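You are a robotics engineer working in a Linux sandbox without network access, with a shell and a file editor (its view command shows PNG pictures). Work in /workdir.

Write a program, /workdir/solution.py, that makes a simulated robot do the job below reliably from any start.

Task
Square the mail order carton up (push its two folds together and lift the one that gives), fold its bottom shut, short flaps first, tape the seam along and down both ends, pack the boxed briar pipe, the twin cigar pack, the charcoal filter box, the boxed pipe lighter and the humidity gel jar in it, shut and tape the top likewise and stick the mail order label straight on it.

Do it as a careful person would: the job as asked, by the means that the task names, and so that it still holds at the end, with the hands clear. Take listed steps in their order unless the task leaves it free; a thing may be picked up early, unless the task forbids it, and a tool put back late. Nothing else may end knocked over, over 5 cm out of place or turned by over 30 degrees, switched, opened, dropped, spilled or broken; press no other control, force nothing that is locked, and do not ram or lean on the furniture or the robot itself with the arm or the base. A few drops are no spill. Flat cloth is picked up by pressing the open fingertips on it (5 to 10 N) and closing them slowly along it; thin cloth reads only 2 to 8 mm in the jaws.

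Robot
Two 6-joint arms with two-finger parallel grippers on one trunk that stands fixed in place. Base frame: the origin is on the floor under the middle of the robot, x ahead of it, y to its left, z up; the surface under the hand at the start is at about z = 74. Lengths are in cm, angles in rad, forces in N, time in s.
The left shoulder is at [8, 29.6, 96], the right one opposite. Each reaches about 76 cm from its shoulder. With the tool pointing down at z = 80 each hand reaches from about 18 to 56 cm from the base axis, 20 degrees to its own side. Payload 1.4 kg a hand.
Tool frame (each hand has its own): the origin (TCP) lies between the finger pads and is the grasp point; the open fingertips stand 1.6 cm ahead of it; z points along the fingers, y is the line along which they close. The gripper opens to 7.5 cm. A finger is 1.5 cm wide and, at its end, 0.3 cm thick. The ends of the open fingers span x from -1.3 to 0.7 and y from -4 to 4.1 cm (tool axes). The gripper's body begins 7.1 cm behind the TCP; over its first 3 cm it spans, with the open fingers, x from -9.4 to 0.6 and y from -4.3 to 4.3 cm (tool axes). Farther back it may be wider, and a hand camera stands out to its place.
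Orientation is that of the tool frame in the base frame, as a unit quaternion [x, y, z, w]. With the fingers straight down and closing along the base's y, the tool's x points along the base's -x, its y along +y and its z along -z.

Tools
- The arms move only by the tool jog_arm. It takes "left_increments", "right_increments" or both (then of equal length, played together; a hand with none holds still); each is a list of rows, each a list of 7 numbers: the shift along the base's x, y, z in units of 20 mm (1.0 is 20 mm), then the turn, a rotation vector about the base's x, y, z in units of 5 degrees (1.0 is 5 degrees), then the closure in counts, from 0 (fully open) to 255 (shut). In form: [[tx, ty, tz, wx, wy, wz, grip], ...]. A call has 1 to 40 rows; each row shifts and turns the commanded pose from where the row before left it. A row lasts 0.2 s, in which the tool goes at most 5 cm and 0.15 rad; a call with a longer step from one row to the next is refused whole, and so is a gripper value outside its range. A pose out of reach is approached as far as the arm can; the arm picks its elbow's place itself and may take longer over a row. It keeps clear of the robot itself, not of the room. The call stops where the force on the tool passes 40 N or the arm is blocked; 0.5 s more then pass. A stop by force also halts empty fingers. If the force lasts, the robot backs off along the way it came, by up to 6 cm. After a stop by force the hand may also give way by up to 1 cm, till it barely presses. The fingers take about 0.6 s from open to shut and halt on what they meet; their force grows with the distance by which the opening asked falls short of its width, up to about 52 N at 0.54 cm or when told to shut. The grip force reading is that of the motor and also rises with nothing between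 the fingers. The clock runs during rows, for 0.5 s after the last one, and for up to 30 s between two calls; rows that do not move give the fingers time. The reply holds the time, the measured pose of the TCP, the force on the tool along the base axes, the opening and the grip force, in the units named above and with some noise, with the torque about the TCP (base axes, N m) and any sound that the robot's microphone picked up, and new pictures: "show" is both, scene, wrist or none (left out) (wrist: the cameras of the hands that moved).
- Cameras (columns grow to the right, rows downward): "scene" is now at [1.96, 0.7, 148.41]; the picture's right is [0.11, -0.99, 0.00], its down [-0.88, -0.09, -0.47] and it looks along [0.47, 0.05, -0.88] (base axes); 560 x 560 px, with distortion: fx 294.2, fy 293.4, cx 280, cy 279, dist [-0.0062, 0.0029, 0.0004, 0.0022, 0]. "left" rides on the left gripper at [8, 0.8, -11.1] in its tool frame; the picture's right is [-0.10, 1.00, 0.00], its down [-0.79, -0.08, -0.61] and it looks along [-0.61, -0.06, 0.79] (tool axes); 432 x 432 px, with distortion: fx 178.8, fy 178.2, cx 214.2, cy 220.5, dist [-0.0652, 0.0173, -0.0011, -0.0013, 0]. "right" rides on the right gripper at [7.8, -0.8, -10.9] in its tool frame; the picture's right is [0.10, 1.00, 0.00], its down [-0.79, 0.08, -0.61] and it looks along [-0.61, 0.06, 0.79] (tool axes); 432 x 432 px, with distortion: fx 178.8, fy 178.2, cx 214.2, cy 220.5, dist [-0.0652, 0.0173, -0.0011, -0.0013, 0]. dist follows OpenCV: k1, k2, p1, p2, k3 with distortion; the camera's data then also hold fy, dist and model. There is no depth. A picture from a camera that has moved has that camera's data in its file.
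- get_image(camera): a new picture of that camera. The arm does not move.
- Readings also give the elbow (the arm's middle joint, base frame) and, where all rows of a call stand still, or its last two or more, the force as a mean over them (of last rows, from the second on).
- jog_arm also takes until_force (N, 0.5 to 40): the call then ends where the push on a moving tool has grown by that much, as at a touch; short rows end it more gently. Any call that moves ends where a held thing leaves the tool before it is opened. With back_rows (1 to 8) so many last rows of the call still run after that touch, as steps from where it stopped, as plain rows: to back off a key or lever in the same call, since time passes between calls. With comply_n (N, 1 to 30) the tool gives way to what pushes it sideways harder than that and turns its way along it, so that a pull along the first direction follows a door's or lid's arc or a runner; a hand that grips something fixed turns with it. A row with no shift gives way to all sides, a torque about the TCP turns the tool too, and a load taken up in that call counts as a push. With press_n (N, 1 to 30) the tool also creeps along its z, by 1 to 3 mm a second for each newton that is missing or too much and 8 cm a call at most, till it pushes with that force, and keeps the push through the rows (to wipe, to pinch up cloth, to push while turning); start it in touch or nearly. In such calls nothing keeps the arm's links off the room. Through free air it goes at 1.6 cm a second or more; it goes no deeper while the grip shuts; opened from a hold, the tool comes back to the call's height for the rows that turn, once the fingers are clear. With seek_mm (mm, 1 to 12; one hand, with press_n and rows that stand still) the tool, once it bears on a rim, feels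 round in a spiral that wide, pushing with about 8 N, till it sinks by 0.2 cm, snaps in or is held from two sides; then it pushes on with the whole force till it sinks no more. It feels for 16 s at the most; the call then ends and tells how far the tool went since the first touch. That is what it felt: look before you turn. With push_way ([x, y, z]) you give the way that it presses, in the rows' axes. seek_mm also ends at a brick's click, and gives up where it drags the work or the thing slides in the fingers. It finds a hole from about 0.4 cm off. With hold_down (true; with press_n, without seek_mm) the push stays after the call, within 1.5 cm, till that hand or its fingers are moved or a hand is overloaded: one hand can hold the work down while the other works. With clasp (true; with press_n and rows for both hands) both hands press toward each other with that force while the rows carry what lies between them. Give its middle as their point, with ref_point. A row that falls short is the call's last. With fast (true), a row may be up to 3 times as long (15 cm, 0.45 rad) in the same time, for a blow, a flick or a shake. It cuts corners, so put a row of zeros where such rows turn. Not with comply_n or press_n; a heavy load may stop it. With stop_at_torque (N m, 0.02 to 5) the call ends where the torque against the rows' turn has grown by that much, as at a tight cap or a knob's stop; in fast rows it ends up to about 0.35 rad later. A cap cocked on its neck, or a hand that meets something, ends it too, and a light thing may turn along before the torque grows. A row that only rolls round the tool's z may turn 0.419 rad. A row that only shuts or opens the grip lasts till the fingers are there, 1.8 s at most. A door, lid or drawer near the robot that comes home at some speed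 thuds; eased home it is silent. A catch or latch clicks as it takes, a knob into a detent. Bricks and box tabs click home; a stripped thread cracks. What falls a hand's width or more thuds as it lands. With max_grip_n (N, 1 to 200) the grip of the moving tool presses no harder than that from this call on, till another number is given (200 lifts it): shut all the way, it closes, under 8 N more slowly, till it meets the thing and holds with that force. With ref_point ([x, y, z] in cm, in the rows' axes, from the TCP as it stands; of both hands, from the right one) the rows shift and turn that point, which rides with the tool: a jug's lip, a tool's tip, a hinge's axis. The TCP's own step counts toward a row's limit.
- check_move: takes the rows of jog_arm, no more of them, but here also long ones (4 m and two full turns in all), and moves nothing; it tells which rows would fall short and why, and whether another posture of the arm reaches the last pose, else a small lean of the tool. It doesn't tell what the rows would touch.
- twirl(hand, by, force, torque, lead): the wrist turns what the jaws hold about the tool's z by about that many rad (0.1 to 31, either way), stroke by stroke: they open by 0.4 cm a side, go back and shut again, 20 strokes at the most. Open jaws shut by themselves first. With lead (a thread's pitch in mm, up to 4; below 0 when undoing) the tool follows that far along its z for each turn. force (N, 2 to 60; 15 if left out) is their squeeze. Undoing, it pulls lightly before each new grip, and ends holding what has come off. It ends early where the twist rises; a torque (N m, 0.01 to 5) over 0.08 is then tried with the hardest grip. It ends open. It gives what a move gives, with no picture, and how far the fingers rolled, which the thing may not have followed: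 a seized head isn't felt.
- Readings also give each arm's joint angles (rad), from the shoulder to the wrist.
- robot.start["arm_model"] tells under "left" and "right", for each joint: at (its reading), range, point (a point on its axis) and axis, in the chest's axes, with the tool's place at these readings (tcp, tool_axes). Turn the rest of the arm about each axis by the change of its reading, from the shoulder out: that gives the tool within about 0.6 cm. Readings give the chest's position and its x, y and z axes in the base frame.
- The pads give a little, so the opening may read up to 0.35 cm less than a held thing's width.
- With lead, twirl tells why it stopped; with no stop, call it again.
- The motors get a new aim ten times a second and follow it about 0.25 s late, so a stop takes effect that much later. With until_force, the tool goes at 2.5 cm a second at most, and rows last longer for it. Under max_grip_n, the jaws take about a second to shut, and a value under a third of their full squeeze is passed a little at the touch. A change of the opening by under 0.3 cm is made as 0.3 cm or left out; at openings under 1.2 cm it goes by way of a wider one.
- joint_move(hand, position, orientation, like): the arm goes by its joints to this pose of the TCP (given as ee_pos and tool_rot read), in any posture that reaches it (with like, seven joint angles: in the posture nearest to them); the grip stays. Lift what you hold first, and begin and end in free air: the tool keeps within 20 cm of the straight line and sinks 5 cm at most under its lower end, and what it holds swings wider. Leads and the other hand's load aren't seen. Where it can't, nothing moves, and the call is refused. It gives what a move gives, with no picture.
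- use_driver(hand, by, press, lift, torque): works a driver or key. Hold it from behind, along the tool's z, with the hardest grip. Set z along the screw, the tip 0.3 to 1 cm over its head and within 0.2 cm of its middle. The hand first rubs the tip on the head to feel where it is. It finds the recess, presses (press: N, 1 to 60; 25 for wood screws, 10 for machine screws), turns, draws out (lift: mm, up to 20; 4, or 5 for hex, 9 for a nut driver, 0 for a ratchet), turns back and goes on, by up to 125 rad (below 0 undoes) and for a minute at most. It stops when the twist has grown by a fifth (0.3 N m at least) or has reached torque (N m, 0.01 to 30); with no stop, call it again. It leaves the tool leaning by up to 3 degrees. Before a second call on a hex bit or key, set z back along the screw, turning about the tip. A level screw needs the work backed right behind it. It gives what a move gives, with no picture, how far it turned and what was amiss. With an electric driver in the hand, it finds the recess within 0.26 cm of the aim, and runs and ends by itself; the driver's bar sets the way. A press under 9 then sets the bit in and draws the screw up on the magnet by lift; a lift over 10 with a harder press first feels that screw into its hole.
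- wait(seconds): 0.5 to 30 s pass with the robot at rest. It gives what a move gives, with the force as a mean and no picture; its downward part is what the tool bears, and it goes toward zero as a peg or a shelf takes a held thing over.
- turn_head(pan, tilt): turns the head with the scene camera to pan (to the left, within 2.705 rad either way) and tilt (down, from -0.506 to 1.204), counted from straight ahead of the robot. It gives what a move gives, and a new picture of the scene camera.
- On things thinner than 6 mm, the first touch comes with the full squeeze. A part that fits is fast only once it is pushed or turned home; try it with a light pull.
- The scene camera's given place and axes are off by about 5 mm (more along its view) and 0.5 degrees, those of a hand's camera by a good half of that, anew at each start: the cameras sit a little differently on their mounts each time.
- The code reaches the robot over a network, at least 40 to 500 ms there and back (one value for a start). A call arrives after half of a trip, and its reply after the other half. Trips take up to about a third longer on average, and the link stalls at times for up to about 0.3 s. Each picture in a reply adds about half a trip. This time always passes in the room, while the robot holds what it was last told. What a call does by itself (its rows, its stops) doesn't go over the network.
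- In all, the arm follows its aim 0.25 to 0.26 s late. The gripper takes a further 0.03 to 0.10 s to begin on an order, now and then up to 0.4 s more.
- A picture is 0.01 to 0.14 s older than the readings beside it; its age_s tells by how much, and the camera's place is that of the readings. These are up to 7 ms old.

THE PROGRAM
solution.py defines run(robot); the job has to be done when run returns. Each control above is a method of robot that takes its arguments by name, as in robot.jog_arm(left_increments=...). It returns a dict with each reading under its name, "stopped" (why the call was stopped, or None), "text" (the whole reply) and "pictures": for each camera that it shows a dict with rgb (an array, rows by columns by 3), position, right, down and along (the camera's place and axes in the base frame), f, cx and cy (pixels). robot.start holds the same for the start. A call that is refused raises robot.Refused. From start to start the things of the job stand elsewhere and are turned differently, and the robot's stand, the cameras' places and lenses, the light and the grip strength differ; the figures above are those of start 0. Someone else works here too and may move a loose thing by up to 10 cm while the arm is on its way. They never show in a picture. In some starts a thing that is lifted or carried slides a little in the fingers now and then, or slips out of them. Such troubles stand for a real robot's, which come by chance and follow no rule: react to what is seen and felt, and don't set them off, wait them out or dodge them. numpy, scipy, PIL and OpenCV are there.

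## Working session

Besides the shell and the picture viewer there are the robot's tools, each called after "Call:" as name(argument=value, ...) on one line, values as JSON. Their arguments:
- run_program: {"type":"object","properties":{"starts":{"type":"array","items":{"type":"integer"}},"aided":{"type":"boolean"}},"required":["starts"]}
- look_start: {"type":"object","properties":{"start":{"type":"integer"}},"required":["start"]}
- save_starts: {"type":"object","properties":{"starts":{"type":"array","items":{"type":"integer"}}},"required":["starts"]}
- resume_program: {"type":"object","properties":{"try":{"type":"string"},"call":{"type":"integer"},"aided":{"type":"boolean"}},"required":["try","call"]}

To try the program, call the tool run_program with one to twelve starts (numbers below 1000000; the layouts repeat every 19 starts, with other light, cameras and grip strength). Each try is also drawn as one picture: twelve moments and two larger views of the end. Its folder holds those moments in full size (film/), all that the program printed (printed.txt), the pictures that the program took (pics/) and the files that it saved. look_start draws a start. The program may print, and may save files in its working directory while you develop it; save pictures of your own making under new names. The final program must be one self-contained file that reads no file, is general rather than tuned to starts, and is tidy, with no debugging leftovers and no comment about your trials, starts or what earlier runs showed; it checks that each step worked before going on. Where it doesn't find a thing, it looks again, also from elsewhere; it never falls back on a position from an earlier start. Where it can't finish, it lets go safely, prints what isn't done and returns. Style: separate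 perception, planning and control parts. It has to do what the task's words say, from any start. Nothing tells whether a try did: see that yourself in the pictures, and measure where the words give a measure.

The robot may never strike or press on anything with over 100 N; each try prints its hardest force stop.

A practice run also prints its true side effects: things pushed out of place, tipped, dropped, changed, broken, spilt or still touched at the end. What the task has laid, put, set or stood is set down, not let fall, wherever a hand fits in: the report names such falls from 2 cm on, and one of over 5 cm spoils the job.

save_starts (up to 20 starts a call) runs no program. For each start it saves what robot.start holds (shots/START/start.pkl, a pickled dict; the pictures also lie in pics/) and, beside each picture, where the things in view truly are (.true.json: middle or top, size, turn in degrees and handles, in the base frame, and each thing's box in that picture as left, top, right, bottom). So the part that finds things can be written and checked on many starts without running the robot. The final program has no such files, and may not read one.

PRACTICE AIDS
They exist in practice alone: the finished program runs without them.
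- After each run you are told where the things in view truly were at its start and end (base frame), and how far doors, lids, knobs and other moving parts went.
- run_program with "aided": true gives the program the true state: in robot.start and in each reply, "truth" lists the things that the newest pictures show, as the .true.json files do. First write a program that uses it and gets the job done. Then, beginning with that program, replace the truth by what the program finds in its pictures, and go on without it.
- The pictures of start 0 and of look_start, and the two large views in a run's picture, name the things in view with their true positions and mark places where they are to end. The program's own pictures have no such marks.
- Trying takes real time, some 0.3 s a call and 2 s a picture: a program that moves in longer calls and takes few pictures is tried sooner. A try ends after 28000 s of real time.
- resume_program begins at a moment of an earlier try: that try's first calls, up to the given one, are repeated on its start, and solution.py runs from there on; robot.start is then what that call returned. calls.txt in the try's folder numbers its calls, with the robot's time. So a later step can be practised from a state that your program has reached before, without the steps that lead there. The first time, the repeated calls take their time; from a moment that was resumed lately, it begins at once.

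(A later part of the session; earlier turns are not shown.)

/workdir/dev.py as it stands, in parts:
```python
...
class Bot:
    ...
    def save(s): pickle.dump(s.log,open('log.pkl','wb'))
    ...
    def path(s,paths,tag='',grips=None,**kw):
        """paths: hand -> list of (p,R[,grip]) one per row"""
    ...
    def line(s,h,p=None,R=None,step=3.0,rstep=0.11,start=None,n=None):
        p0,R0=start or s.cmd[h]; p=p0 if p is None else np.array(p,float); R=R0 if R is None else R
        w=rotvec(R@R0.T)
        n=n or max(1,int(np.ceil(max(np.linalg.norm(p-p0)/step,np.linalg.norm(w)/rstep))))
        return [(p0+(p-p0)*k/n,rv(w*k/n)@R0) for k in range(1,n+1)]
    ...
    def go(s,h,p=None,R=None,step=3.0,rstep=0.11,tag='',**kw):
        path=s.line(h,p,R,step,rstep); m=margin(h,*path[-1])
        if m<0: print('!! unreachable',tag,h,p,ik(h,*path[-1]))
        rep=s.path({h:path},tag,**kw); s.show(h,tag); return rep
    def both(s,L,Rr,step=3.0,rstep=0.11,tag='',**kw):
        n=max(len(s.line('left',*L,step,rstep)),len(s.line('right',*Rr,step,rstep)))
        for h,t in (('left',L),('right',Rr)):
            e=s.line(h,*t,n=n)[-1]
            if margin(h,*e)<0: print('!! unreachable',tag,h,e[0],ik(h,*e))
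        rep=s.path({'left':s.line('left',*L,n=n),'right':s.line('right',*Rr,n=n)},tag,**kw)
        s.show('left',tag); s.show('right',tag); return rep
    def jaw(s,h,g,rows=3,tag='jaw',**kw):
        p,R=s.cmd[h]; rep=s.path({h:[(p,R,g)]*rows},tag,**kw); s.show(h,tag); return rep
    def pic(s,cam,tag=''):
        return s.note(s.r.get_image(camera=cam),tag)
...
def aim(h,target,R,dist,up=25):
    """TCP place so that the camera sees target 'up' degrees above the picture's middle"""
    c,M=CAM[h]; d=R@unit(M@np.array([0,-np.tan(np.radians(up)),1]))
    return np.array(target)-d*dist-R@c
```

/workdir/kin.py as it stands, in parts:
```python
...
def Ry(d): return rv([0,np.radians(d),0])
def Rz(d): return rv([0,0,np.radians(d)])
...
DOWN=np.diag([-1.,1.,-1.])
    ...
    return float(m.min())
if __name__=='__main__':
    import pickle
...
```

View /workdir/runs/003_start9/film.png

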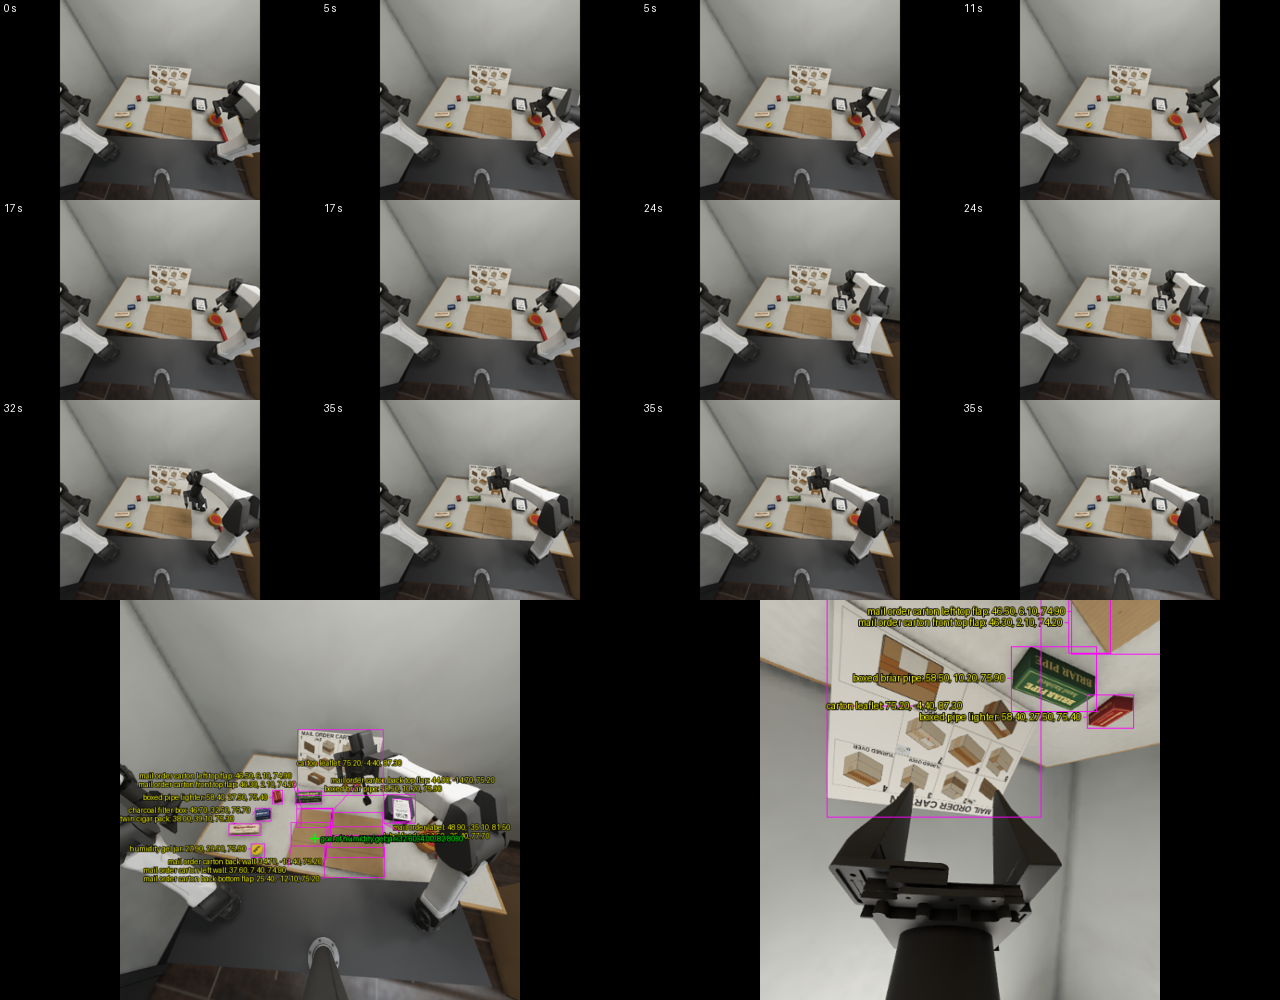

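```bash
cd /workdir; cat > mont.py <<'EOF'
#!/usr/bin/env python3
"""mont.py RUN [cam] [cols] [scale] [crop x0,y0,x1,y1|-] [sel a:b|i,j,k] -> v/a.png"""
import sys,glob,pickle,cv2,numpy as np
def rundir(r):
    if r=='last': return sorted(glob.glob('/workdir/runs/*'),key=lambda p:(int(p.split('/')[-1].split('_')[0])))[-1]
    return glob.glob(f'/workdir/runs/{int(r):03d}_*')[0]
def pics(r,cam=None):
    L=pickle.load(open(rundir(r)+'/log.pkl','rb')); out=[]
    for i,d in enumerate(L):
        for c,p in (d.get('pictures') or {}).items():
            if cam in(None,'all') or c==cam or (cam=='wrist' and c!='scene'): out.append((i,c,d,p))
    return out
def grid(ims,cols,name='a'):
    h=max(i.shape[0] for i in ims); w=max(i.shape[1] for i in ims); cols=min(cols,len(ims))
    W=np.zeros((h*((len(ims)+cols-1)//cols),w*cols,3),np.uint8)
    for k,i in enumerate(ims): W[h*(k//cols):h*(k//cols)+i.shape[0],w*(k%cols):w*(k%cols)+i.shape[1]]=i
    cv2.imwrite(f'/workdir/v/{name}.png',W[:,:,::-1]); print(W.shape)
def label(im,t):
    im=np.ascontiguousarray(im); cv2.putText(im,t,(3,14),0,0.5,(0,0,0),3); cv2.putText(im,t,(3,14),0,0.5,(255,255,0),1); return im
if __name__=='__main__':
    a=sys.argv[1:]+[None]*7
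    P=pics(a[0],a[1]); cols=int(a[2] or 4); sc=float(a[3] or 1)
    if a[5] and a[5]!='-':
        P=eval(f'P[{a[5]}]') if ':' in a[5] else [P[int(k)] for k in a[5].split(',')]
    ims=[]
    for i,c,d,p in P:
        im=p['rgb']
        if a[4] and a[4]!='-' and (c=='scene' or a[1]!='all'):
            x0,y0,x1,y1=map(int,a[4].split(',')); im=im[y0:y1,x0:x1]
        im=cv2.resize(im,None,fx=sc,fy=sc,interpolation=cv2.INTER_CUBIC if sc>1 else cv2.INTER_AREA)
        ims.append(label(im,f"{i} {c[0]} {d['tag']}"))
    grid(ims,cols,a[6] or 'a')
EOF
python3 mont.py 3 right 3 1.5 0,0,432,300 1:10
```

```text
(1350, 1944, 3)
```

View /workdir/v/a.png

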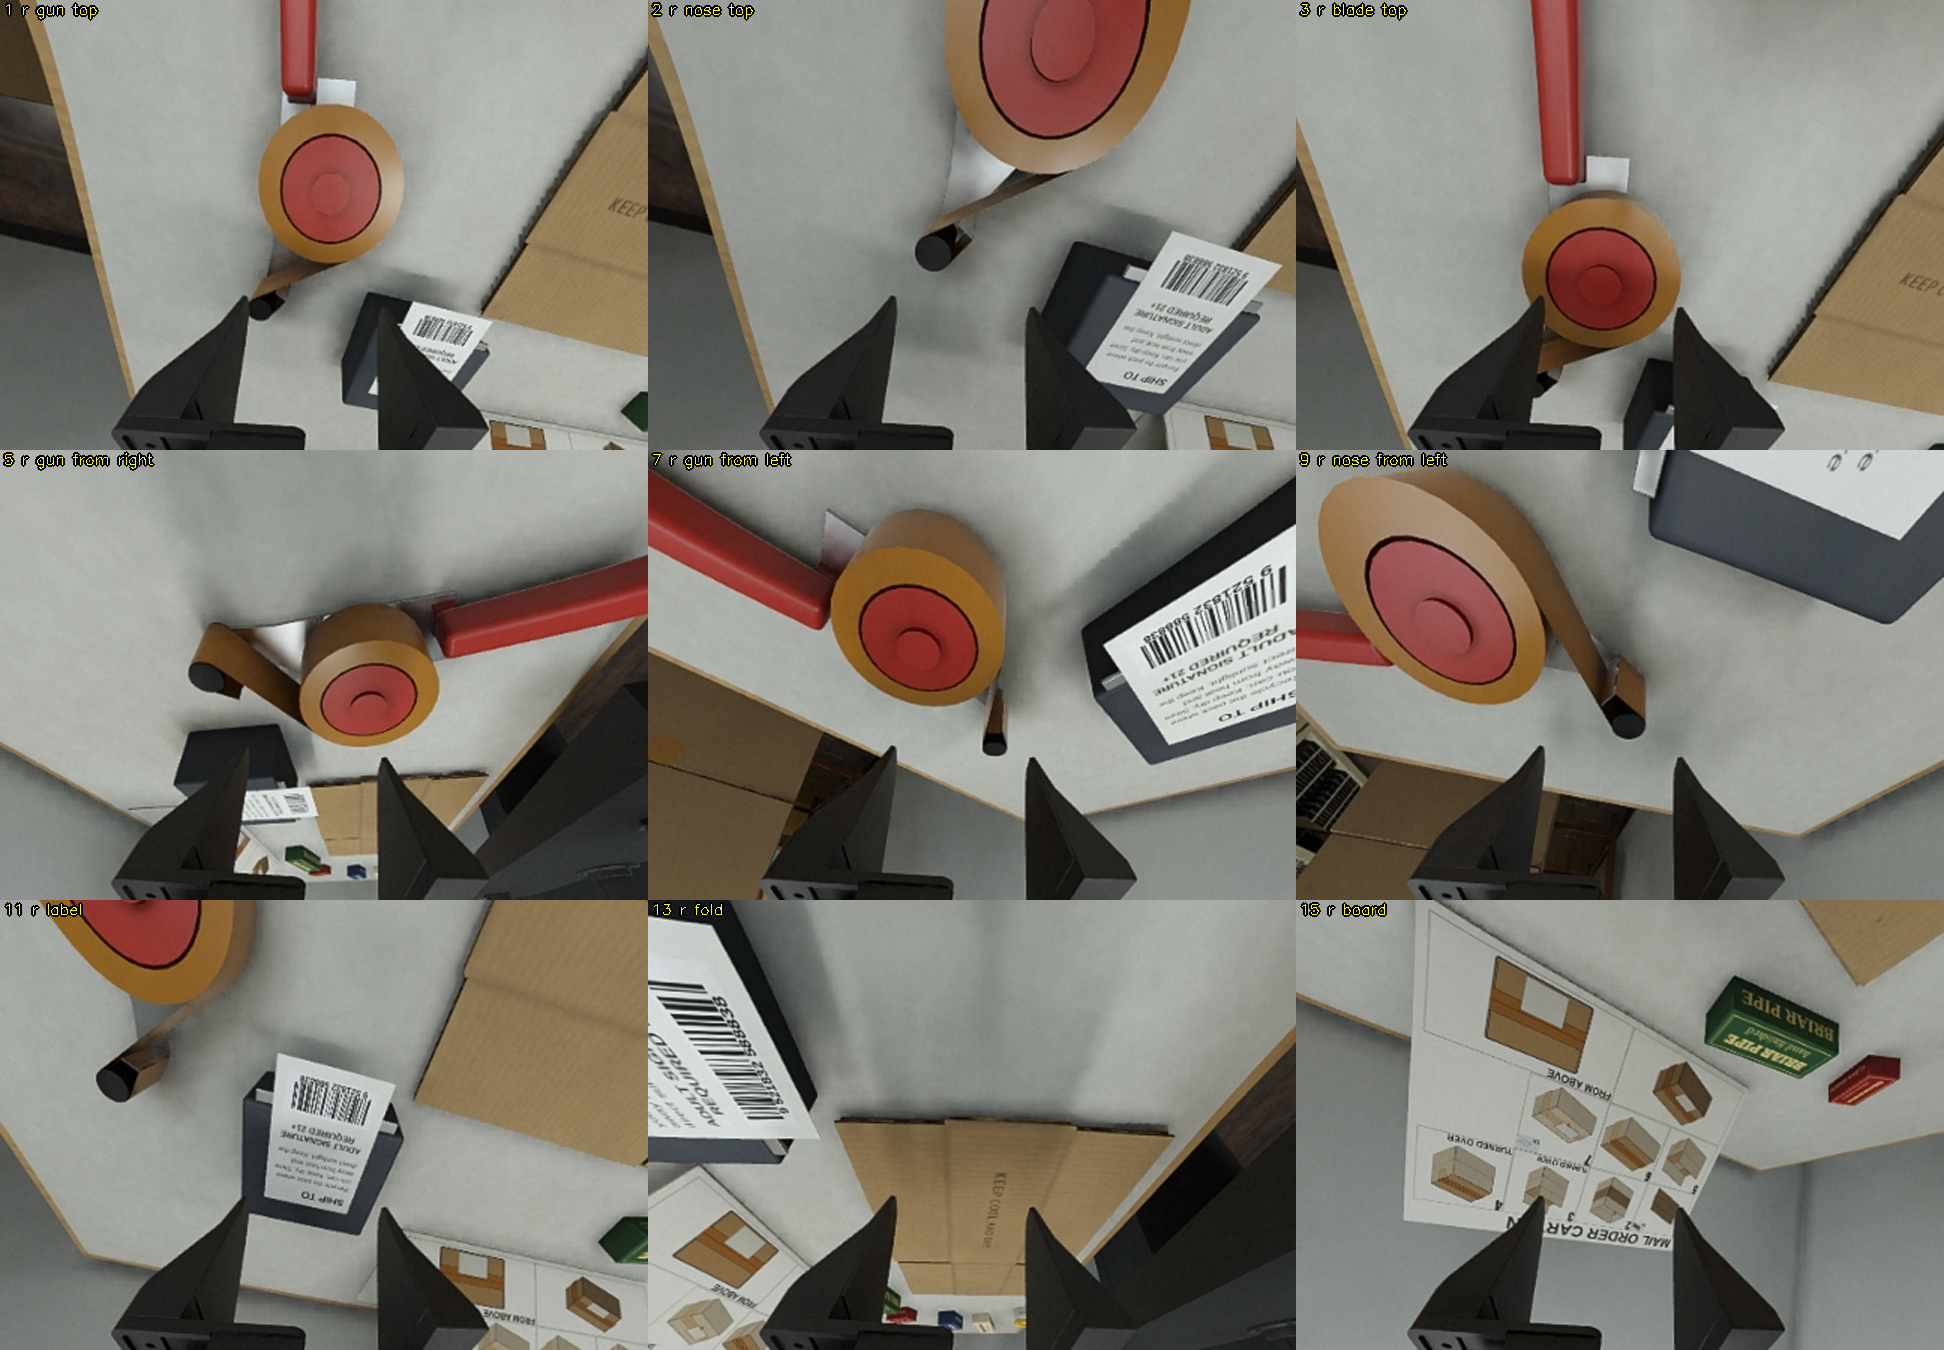

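```bash
cd /workdir; python3 -c "
from mont import *
P=pics(3,'right')
def crop(k,cx,cy,r=50): 
    im=P[k][3]['rgb'][max(0,cy-r):cy+r,max(0,cx-r):cx+r]; im=(255*(im/255.)**0.6).astype(np.uint8); return cv2.resize(im,None,fx=6,fy=6,interpolation=cv2.INTER_CUBIC)
grid([crop(2,200,150),crop(4,160,150),crop(5,230,175),crop(6,210,155),crop(7,90,110),crop(1,180,190)],3)
"
```

```text
(1200, 1800, 3)
```

View /workdir/v/a.png

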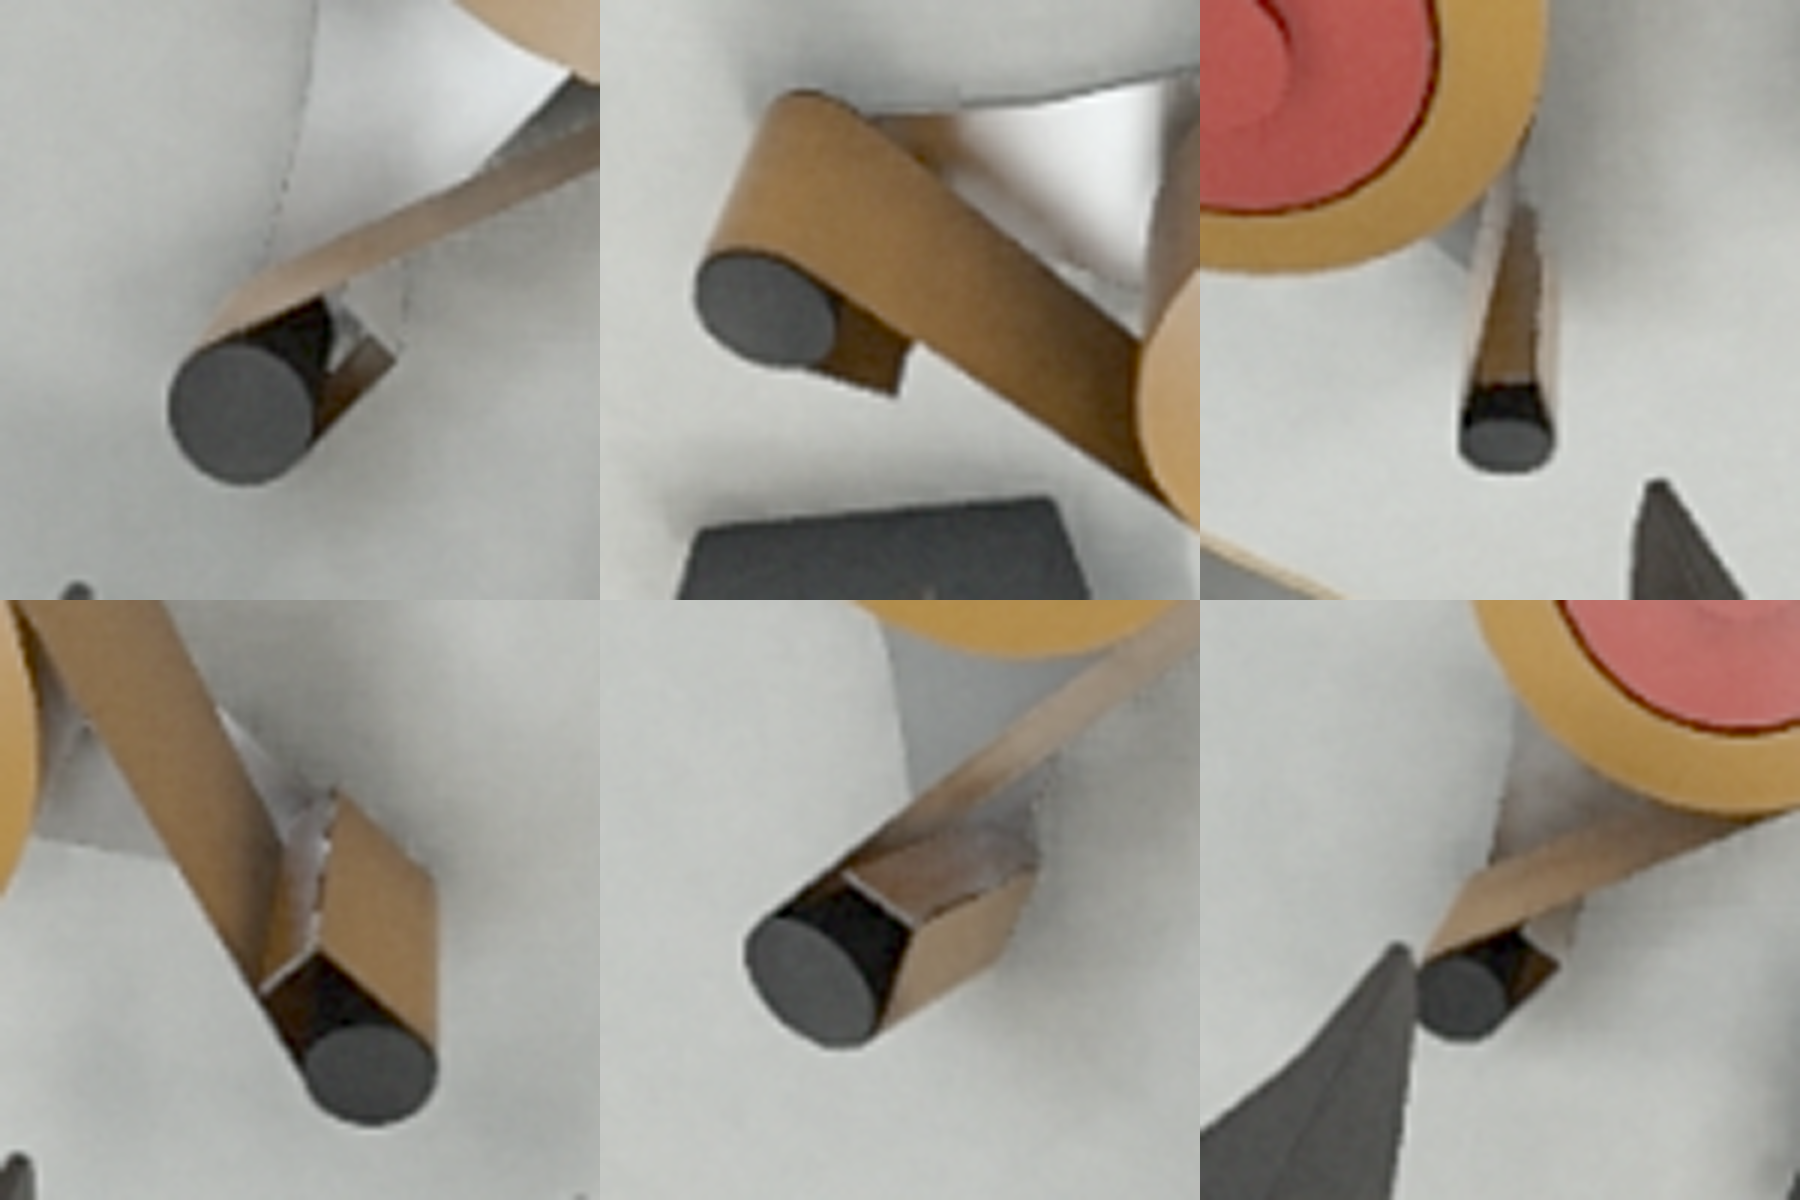

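```bash
cd /workdir; cat > cam.py <<'EOF'
import numpy as np, cv2
from kin import *
class Cam:
    def __init__(s,p):
        s.rgb=p['rgb']; s.t=np.array(p['position'],float)
        M=np.array([p['right'],p['down'],p['along']],float).T; u,_,v=np.linalg.svd(M); s.R=u@v
        s.K=np.array([[p['f'],0,p['cx']],[0,p.get('fy',p['f']),p['cy']],[0,0,1.]]); s.d=np.array(p.get('dist',np.zeros(5)),float)
    def proj(s,P):
        P=np.asarray(P,float); X=(P.reshape(-1,3)-s.t)@s.R; x,y=X[:,0]/X[:,2],X[:,1]/X[:,2]; r=x*x+y*y; k1,k2,p1,p2,k3=s.d
        g=1+k1*r+k2*r*r+k3*r**3
        u=x*g+2*p1*x*y+p2*(r+2*x*x); v=y*g+p1*(r+2*y*y)+2*p2*x*y
        return np.c_[u*s.K[0,0]+s.K[0,2],v*s.K[1,1]+s.K[1,2]].reshape(P.shape[:-1]+(2,))
    def ray(s,uv):
        uv=np.asarray(uv,float); n=cv2.undistortPointsIter(uv.reshape(-1,1,2),s.K,s.d,None,None,(3,20,1e-6)).reshape(-1,2)
        return (np.c_[n,np.ones(len(n))]@s.R.T).reshape(uv.shape[:-1]+(3,))
    def onz(s,uv,z):
        d=s.ray(uv); return s.t+d*((z-s.t[2])/d[...,2:3])
    def ortho(s,z,x0,x1,y0,y1,res=0.1):
        xs=np.arange(x1,x0,-res); ys=np.arange(y1,y0,-res); X,Y=np.meshgrid(xs,ys,indexing='ij')
        uv=s.proj(np.stack([X,Y,np.full_like(X,z)],-1)).astype(np.float32)
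        return cv2.remap(s.rgb,uv[...,0],uv[...,1],cv2.INTER_CUBIC)
def rect(c,size,yaw,z=None):
    R=Rz(yaw); c=np.array(c,float); 
    if z is not None: c[2]=z
    return np.array([c+R@[a*size[0]/2,b*size[1]/2,0] for a,b in((-1,-1),(1,-1),(1,1),(-1,1))])
def draw(im,uv,sc=1,col=(255,0,255),closed=True):
    cv2.polylines(im,[np.round(((np.asarray(uv)+.5)*sc-.5)*8).astype(np.int32)],closed,col,1,cv2.LINE_AA,3)
EOF
python3 -c "
from mont import *; from cam import *
P=pics(3,'right'); ims=[]
lab=rect([48.9,-35.1,81.5],[7.6,11.4],-98); gun=rect([32,-47,76.9],[30.7,12.5],2)
car=rect(np.array([37,3.4,75])+Rz(-98)@[8.5,0,0],[42,27],-98)
for k in [0,1,2,3,4,7]:
    c=Cam(P[k][3]); im=cv2.resize(c.rgb,None,fx=1.5,fy=1.5)[:450].copy()
    for q in(lab,gun,car):
        q=np.concatenate([np.linspace(q[i],q[(i+1)%4],20) for i in range(4)]); draw(im,c.proj(q),1.5)
    ims.append(im)
grid(ims,3)
"
```

```text
(900, 1944, 3)/workdir/cam.py:27: RuntimeWarning: invalid value encountered in cast
  cv2.polylines(im,[np.round(((np.asarray(uv)+.5)*sc-.5)*8).astype(np.int32)],closed,col,1,cv2.LINE_AA,3)
```

View /workdir/v/a.png

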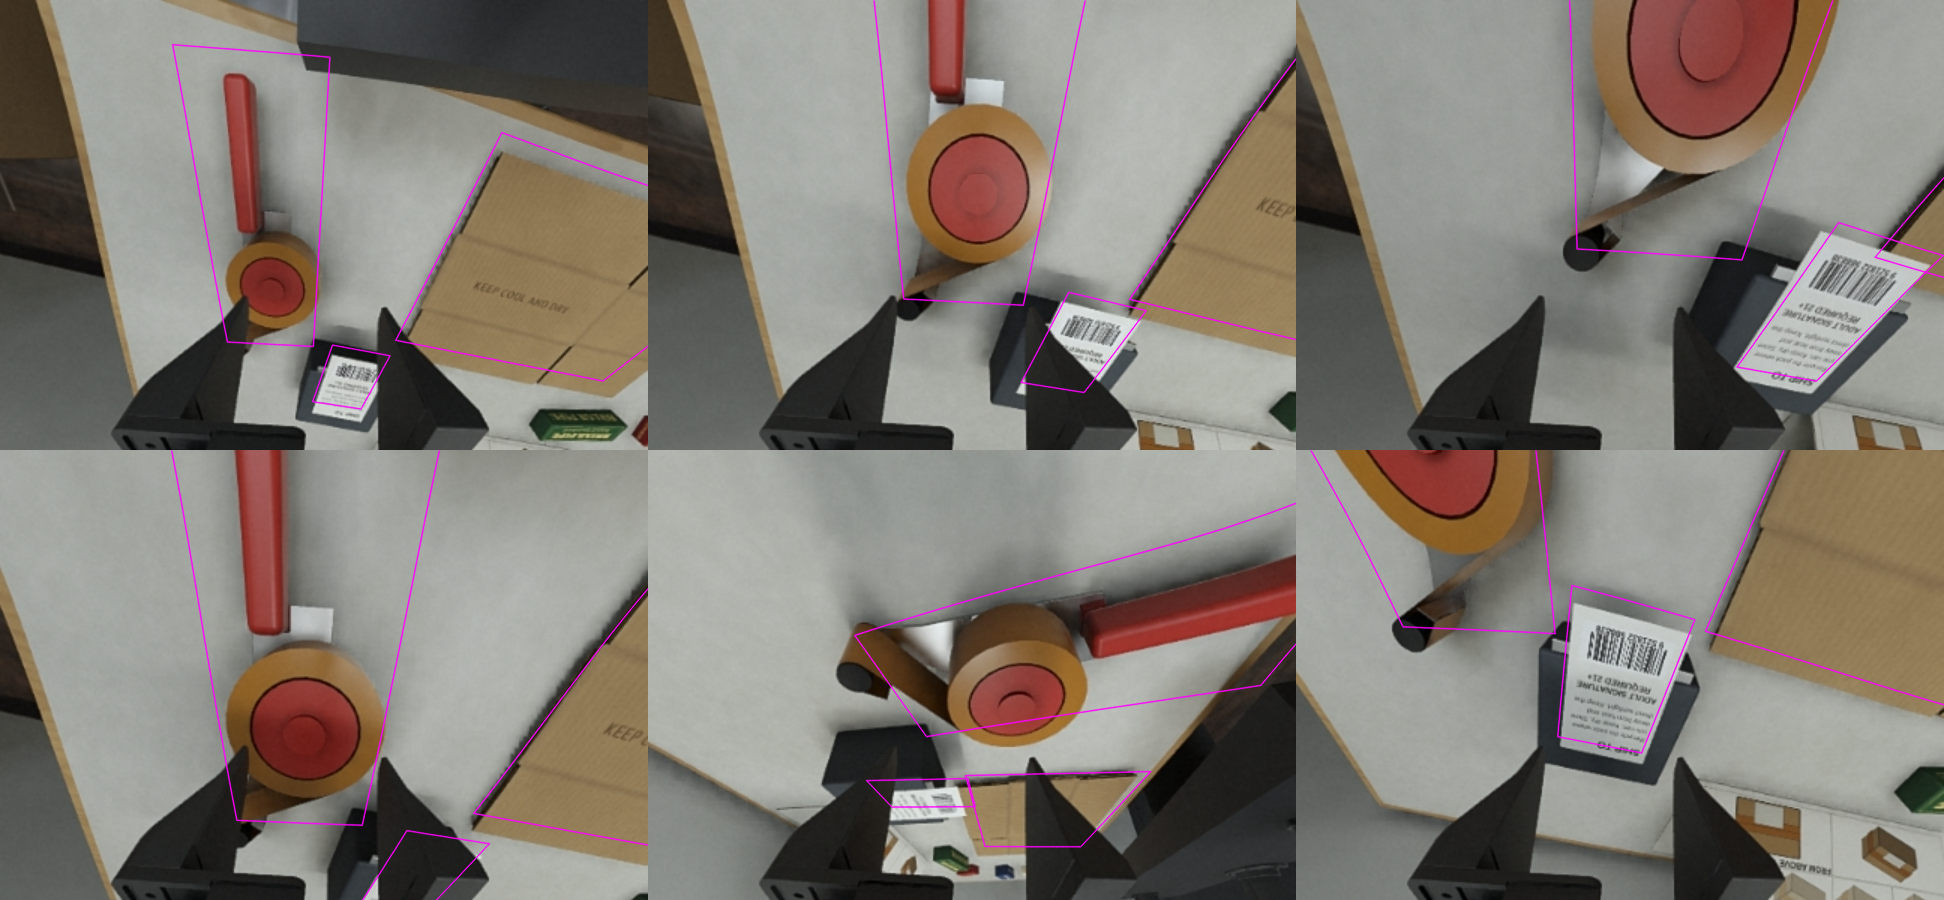

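```bash
cd /workdir; cat > solution.py <<'EOF'
import sys; sys.path.insert(0,'/workdir')
from dev import *
def run(robot):
    b=Bot(robot)
    RL=Rz(-80)@Ry(-65)@DOWN
    pl=aim('left',[36,-8,101],RL,27,up=20); print(pl)
    b.both((pl,RL),([36,-8,97],DOWN))
    for yaw in (0,90,-90+20,45):
        b.go('right',[36,-8,97],Rz(yaw)@DOWN); b.pic('left',f'yaw {yaw}')
    b.go('right',[36,-8,97],Rz(90)@DOWN); b.jaw('right',255,4); b.pic('left','closed')
    b.go('right',[36,-8,97],Rz(0)@DOWN); b.pic('left','closed'); b.pic('right','closed'); b.pic('scene')
    b.save()
EOF
```

```text
(no output)
```

Call:
run_program(starts=[9], aided=true)

```text
start 9: the program ran to its end; ended at 30 s after 16 calls; force stops 0; side effects: none; picture: runs/004_start9/film.png
truly, at the start (base frame, cm): mail order carton middle [37.0, 3.4, 74.2], turned -98.0 degrees; boxed briar pipe middle [58.5, 10.2, 75.9], turned -84.0 degrees; mail order carton inside top [32.6, 4.0, 82.8], turned -98.0 degrees; twin cigar pack middle [38.0, 39.1, 75.3], turned -84.0 degrees; charcoal filter box middle [46.7, 32.5, 75.7], turned 101.0 degrees; boxed pipe lighter middle [58.4, 27.5, 75.4], turned 21.0 degrees; humidity gel jar middle [27.9, 29.9, 75.9], turned -30.0 degrees; mail order label middle [48.9, -35.1, 81.5], turned -98.0 degrees; red tape gun middle [32.0, -47.0, 76.9], turned 2.0 degrees; label feeder middle [51.5, -35.4, 77.7], turned -98.0 degrees; mail order carton right wall middle [34.2, -17.4, 74.5], turned to 2.0 degrees (shut 90.0, open 0.0); mail order carton right bottom flap middle [25.2, -16.2, 74.5], turned to -0.0 degrees (shut 90.0, open 0.0); mail order carton back wall middle [34.7, -13.4, 75.2], turned to 178.0 degrees (shut 90.0, open 0.0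); mail order carton back bottom flap middle [25.4, -12.1, 75.2], turned to 0.0 degrees (shut 90.0, open 0.0); mail order carton back top flap middle [44.0, -14.7, 75.2], turned to 0.0 degrees (shut 90.0, open 0.0)
truly, at the end (base frame, cm): boxed briar pipe middle [58.5, 10.2, 75.9], turned -84.0 degrees; mail order carton inside top [32.6, 4.0, 82.8], turned -98.0 degrees; twin cigar pack middle [38.0, 39.1, 75.3], turned -84.0 degrees; charcoal filter box middle [46.7, 32.5, 75.7], turned 101.0 degrees; boxed pipe lighter middle [58.4, 27.5, 75.4], turned 21.0 degrees; humidity gel jar middle [27.9, 29.9, 75.9], turned -30.0 degrees; mail order label middle [48.9, -35.1, 81.5], turned -98.0 degrees; mail order carton back wall middle [34.7, -13.4, 75.2], turned to 178.0 degrees (shut 90.0, open 0.0); mail order carton back top flap middle [44.0, -14.7, 75.2], turned to 0.0 degrees (shut 90.0, open 0.0); mail order carton back bottom flap middle [25.4, -12.1, 75.2], turned to 0.0 degrees (shut 90.0, open 0.0); mail order carton front top flap middle [46.3, 2.1, 74.2], turned to 0.0 degrees (shut 90.0, open 0.0); mail order carton left wall middle [37.6, 7.4, 74.9], turned to 2.0 degrees (shut 90.0, open 0.0); mail order carton front bottom flap middle [27.7, 4.7, 74.2], turned to 0.0 degrees (shut 90.0, open 0.0); mail order carton left top flap middle [46.5, 6.1, 74.9], turned to 0.0 degrees (shut 90.0, open 0.0); mail order carton left bottom flap middle [28.7, 8.6, 74.9], turned to 0.0 degrees (shut 90.0, open 0.0); label feeder middle [51.5, -35.4, 77.7], turned -98.0 degrees
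truly, parts that move: mail order carton right wall turns from 90 (shut) to 0 (open) degrees: 2 at the start, 2 to 2 on the way, 2 at the end; mail order carton right bottom flap turns from 90 (shut) to 0 (open) degrees: -0 at the start, -0 to -0 on the way, -0 at the end; mail order carton back wall turns from 90 (shut) to 0 (open) degrees: 178 at the start, 178 to 178 on the way, 178 at the end; mail order carton back bottom flap turns from 90 (shut) to 0 (open) degrees: 0 at the start, 0 to 0 on the way, 0 at the end; mail order carton back top flap turns from 90 (shut) to 0 (open) degrees: 0 at the start, 0 to 0 on the way, 0 at the end; mail order carton front top flap turns from 90 (shut) to 0 (open) degrees: 0 at the start, 0 to 0 on the way, 0 at the end; mail order carton left wall turns from 90 (shut) to 0 (open) degrees: 2 at the start, 2 to 2 on the way, 2 at the end; mail order carton front bottom flap turns from 90 (shut) to 0 (open) degrees: 0 at the start, 0 to 0 on the way, 0 at the end
[ 33.67   5.12 107.  ]
             t=4.5 l pos [ 33.3    5.26 106.77] err [-0.37  0.14 -0.23] rerr [ 0.4  -0.02  0.33] F [-3.7  2.2 -2.1] w 7.5 0.1 
             t=4.5 r pos [35.98 -7.99 97.  ] err [-0.02  0.01  0.  ] rerr [ 0.46 -0.11  0.11] F [-5.2 -3.4 -2.7] w 7.5 0.1 
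             t=5.4 r pos [35.97 -7.99 97.01] err [-0.03  0.01  0.01] rerr [ 0.46 -0.11  0.11] F [-3.6 -3.1 -1.9] w 7.5 0.1 
             t=9.4 r pos [36.17 -7.91 96.62] err [ 0.17  0.09 -0.38] rerr [-0.24  0.57 -0.16] F [6.4 5.7 0.9] w 7.5 0.1 
             t=15.6 r pos [35.89 -7.93 96.69] err [-0.11  0.07 -0.31] rerr [-0.27  0.61  0.78] F [1.6 1.5 0. ] w 7.5 0.1 
             t=20.5 r pos [36.11 -8.13 97.11] err [ 0.11 -0.13  0.11] rerr [ 0.13 -0.32 -0.23] F [3.9 2.4 2.3] w 7.5 0.1 
             t=23.1 r pos [36.18 -8.15 96.59] err [ 0.18 -0.15 -0.41] rerr [-0.57  0.4  -0.4 ] F [2.2 1.  0.2] w 7.5 0.1 
jaw          t=25.0 r pos [36.15 -8.13 96.61] err [ 0.15 -0.13 -0.39] rerr [-0.57  0.41 -0.32] F [3.4 3.  0.8] w 0.0 40.7 
             t=29.1 r pos [35.94 -7.92 96.58] err [-0.06  0.08 -0.42] rerr [-0.46  0.46  0.8 ] F [4.6 2.9 1.1] w 0.0 40.4
```

```bash
cd /workdir; cat runs/*/printed.txt | tail -12; python3 mont.py last wrist 3 1.5 0,0,432,290 2:
```

```text
   T label feeder {'centre': [51.5, -35.4, 77.7], 'size': [12.0, 11.8, 7.5], 'yaw': -98.0, 'tilt': 0, 'foot_top_z': [74.0, 81.5]}
   T carton back bottom flap {'centre': [25.4, -12.1, 75.2], 'handles': [[21.4, -15.7, 75.2]], 'axis': [-0.14, -0.99, 0.0], 'pivot': [29.7, -12.7, 75.2], 'now': 0.0}
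[ 33.67   5.12 107.  ]
             t=4.5 l pos [ 33.3    5.26 106.77] err [-0.37  0.14 -0.23] rerr [ 0.4  -0.02  0.33] F [-3.7  2.2 -2.1] w 7.5 0.1 
             t=4.5 r pos [35.98 -7.99 97.  ] err [-0.02  0.01  0.  ] rerr [ 0.46 -0.11  0.11] F [-5.2 -3.4 -2.7] w 7.5 0.1 
             t=5.4 r pos [35.97 -7.99 97.01] err [-0.03  0.01  0.01] rerr [ 0.46 -0.11  0.11] F [-3.6 -3.1 -1.9] w 7.5 0.1 
             t=9.4 r pos [36.17 -7.91 96.62] err [ 0.17  0.09 -0.38] rerr [-0.24  0.57 -0.16] F [6.4 5.7 0.9] w 7.5 0.1 
             t=15.6 r pos [35.89 -7.93 96.69] err [-0.11  0.07 -0.31] rerr [-0.27  0.61  0.78] F [1.6 1.5 0. ] w 7.5 0.1 
             t=20.5 r pos [36.11 -8.13 97.11] err [ 0.11 -0.13  0.11] rerr [ 0.13 -0.32 -0.23] F [3.9 2.4 2.3] w 7.5 0.1 
             t=23.1 r pos [36.18 -8.15 96.59] err [ 0.18 -0.15 -0.41] rerr [-0.57  0.4  -0.4 ] F [2.2 1.  0.2] w 7.5 0.1 
jaw          t=25.0 r pos [36.15 -8.13 96.61] err [ 0.15 -0.13 -0.39] rerr [-0.57  0.41 -0.32] F [3.4 3.  0.8] w 0.0 40.7 
             t=29.1 r pos [35.94 -7.92 96.58] err [-0.06  0.08 -0.42] rerr [-0.46  0.46  0.8 ] F [4.6 2.9 1.1] w 0.0 40.4 
(1305, 1944, 3)
```

View /workdir/v/a.png

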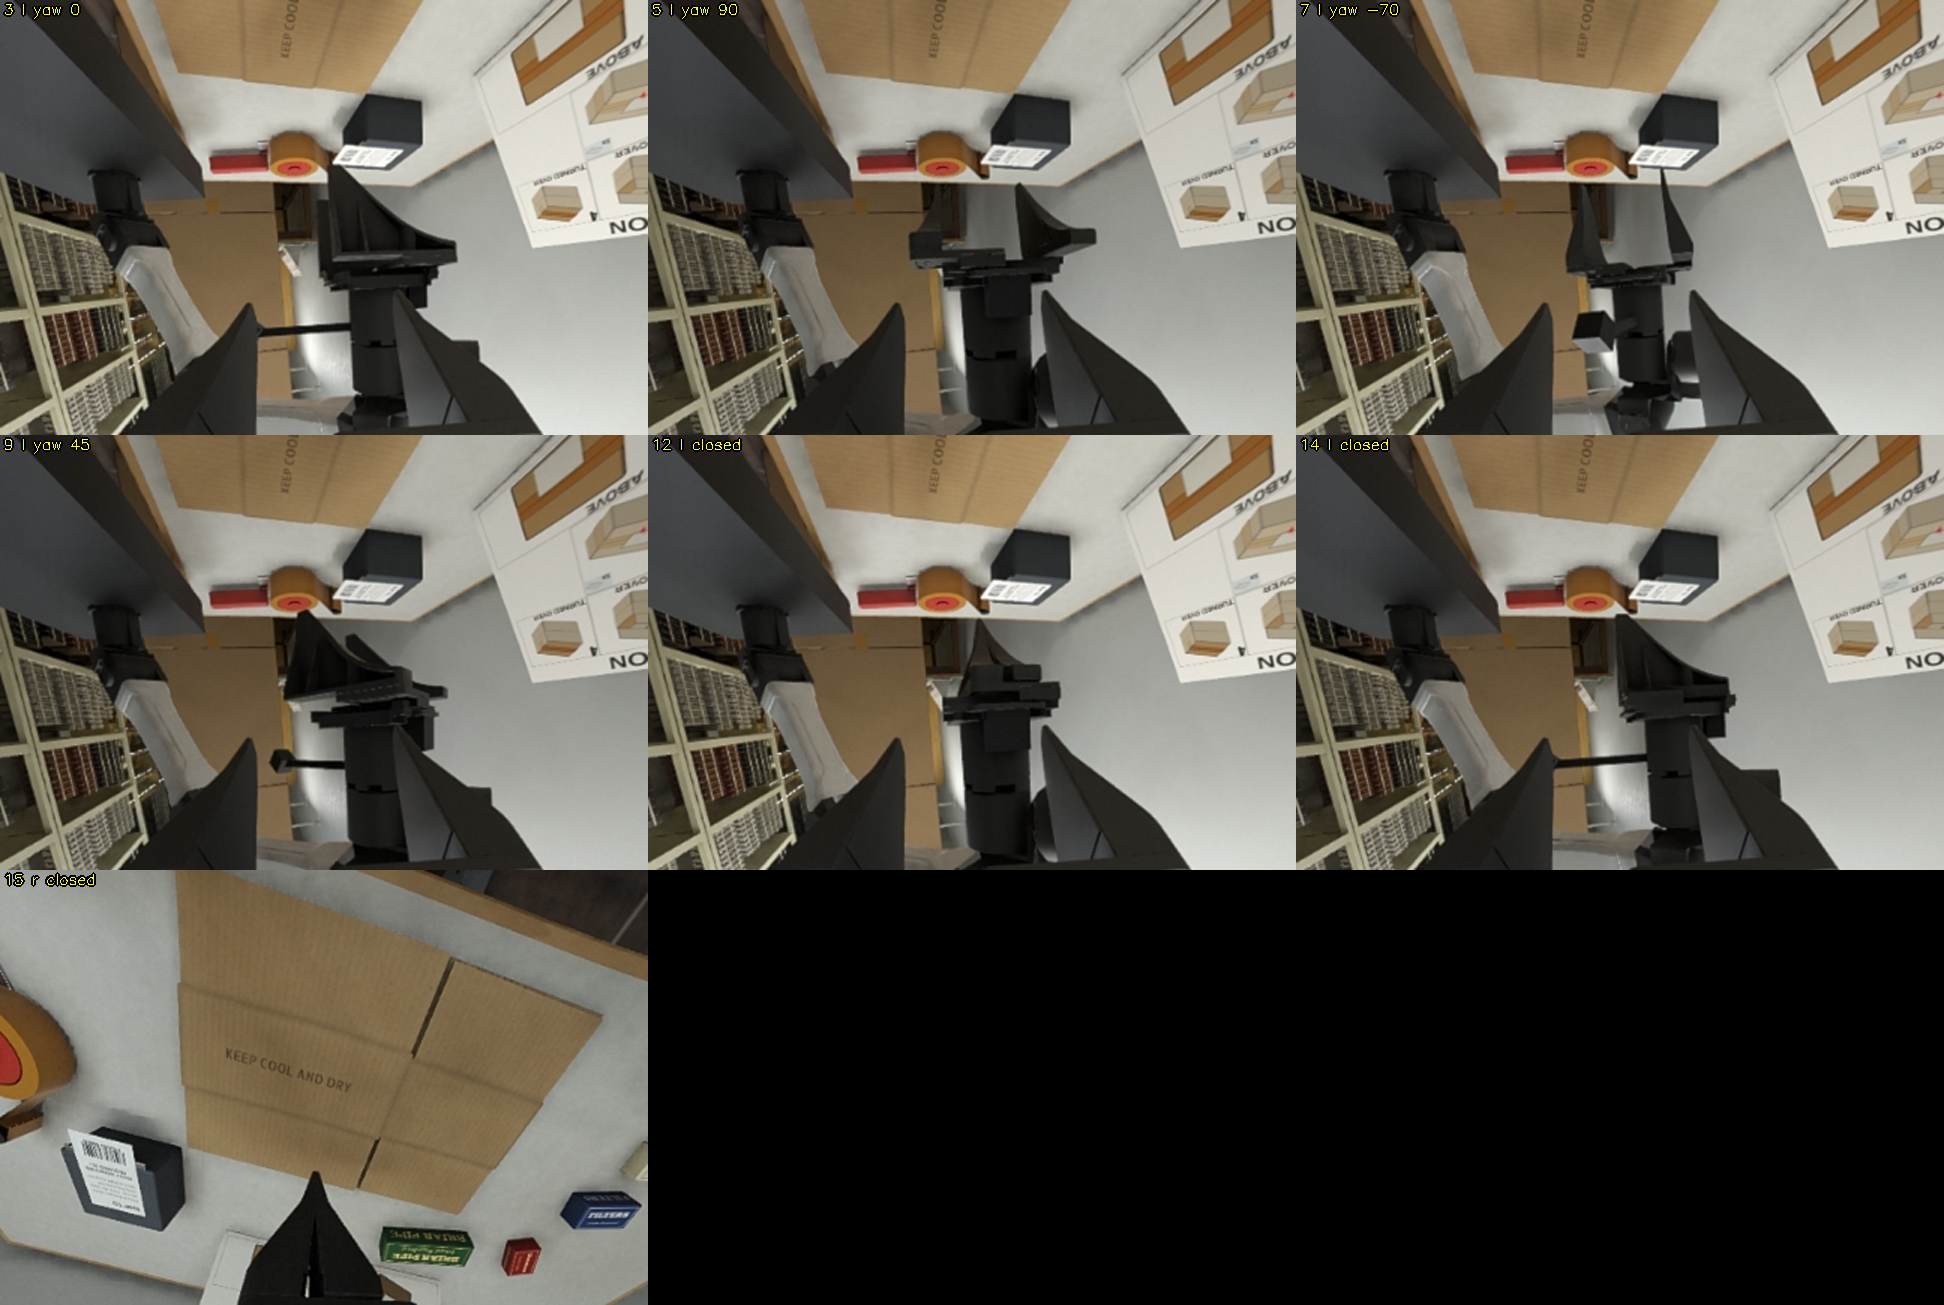

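```bash
cd /workdir; python3 -c "
from mont import *; from cam import *
P=pics(4,'left'); ims=[]
def view(k,ax,off):
    i,_,d,p=P[k]; c=Cam(p); t=np.array(d['right_ee_pos']); R=Rot.from_quat(d['right_tool_rot']).as_matrix()
    a=np.arange(-13,13,.04); z=np.arange(-22,4,.04); A,Z=np.meshgrid(a,z)
    X=np.stack([A,np.full_like(A,off),Z] if ax==0 else [np.full_like(A,off),A,Z],-1)@R.T+t
    uv=c.proj(X).astype(np.float32); im=cv2.remap(c.rgb,uv[...,0],uv[...,1],cv2.INTER_CUBIC); im=(255*(im/255.)**.5).astype(np.uint8)
    for g in range(-12,13,2):
        cv2.line(im,(int((g+13)/.04),0),(int((g+13)/.04),700),(255,0,0) if g==0 else (0,160,255),1)
    for g in range(-20,4,2): cv2.line(im,(0,int((g+22)/.04)),(700,int((g+22)/.04)),(255,0,0) if g==0 else (0,160,255),1)
    return im
grid([view(6,0,0.5),view(5,1,-1),view(3,1,0.5)],3)
"
```

```text
Traceback (most recent call last):
  File "<string>", line 13, in <module>
    grid([view(6,0,0.5),view(5,1,-1),view(3,1,0.5)],3)
          ~~~~^^^^^^^^^
  File "<string>", line 5, in view
    i,_,d,p=P[k]; c=Cam(p); t=np.array(d['right_ee_pos']); R=Rot.from_quat(d['right_tool_rot']).as_matrix()
                                       ~^^^^^^^^^^^^^^^^
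KeyError: 'right_ee_pos'
```

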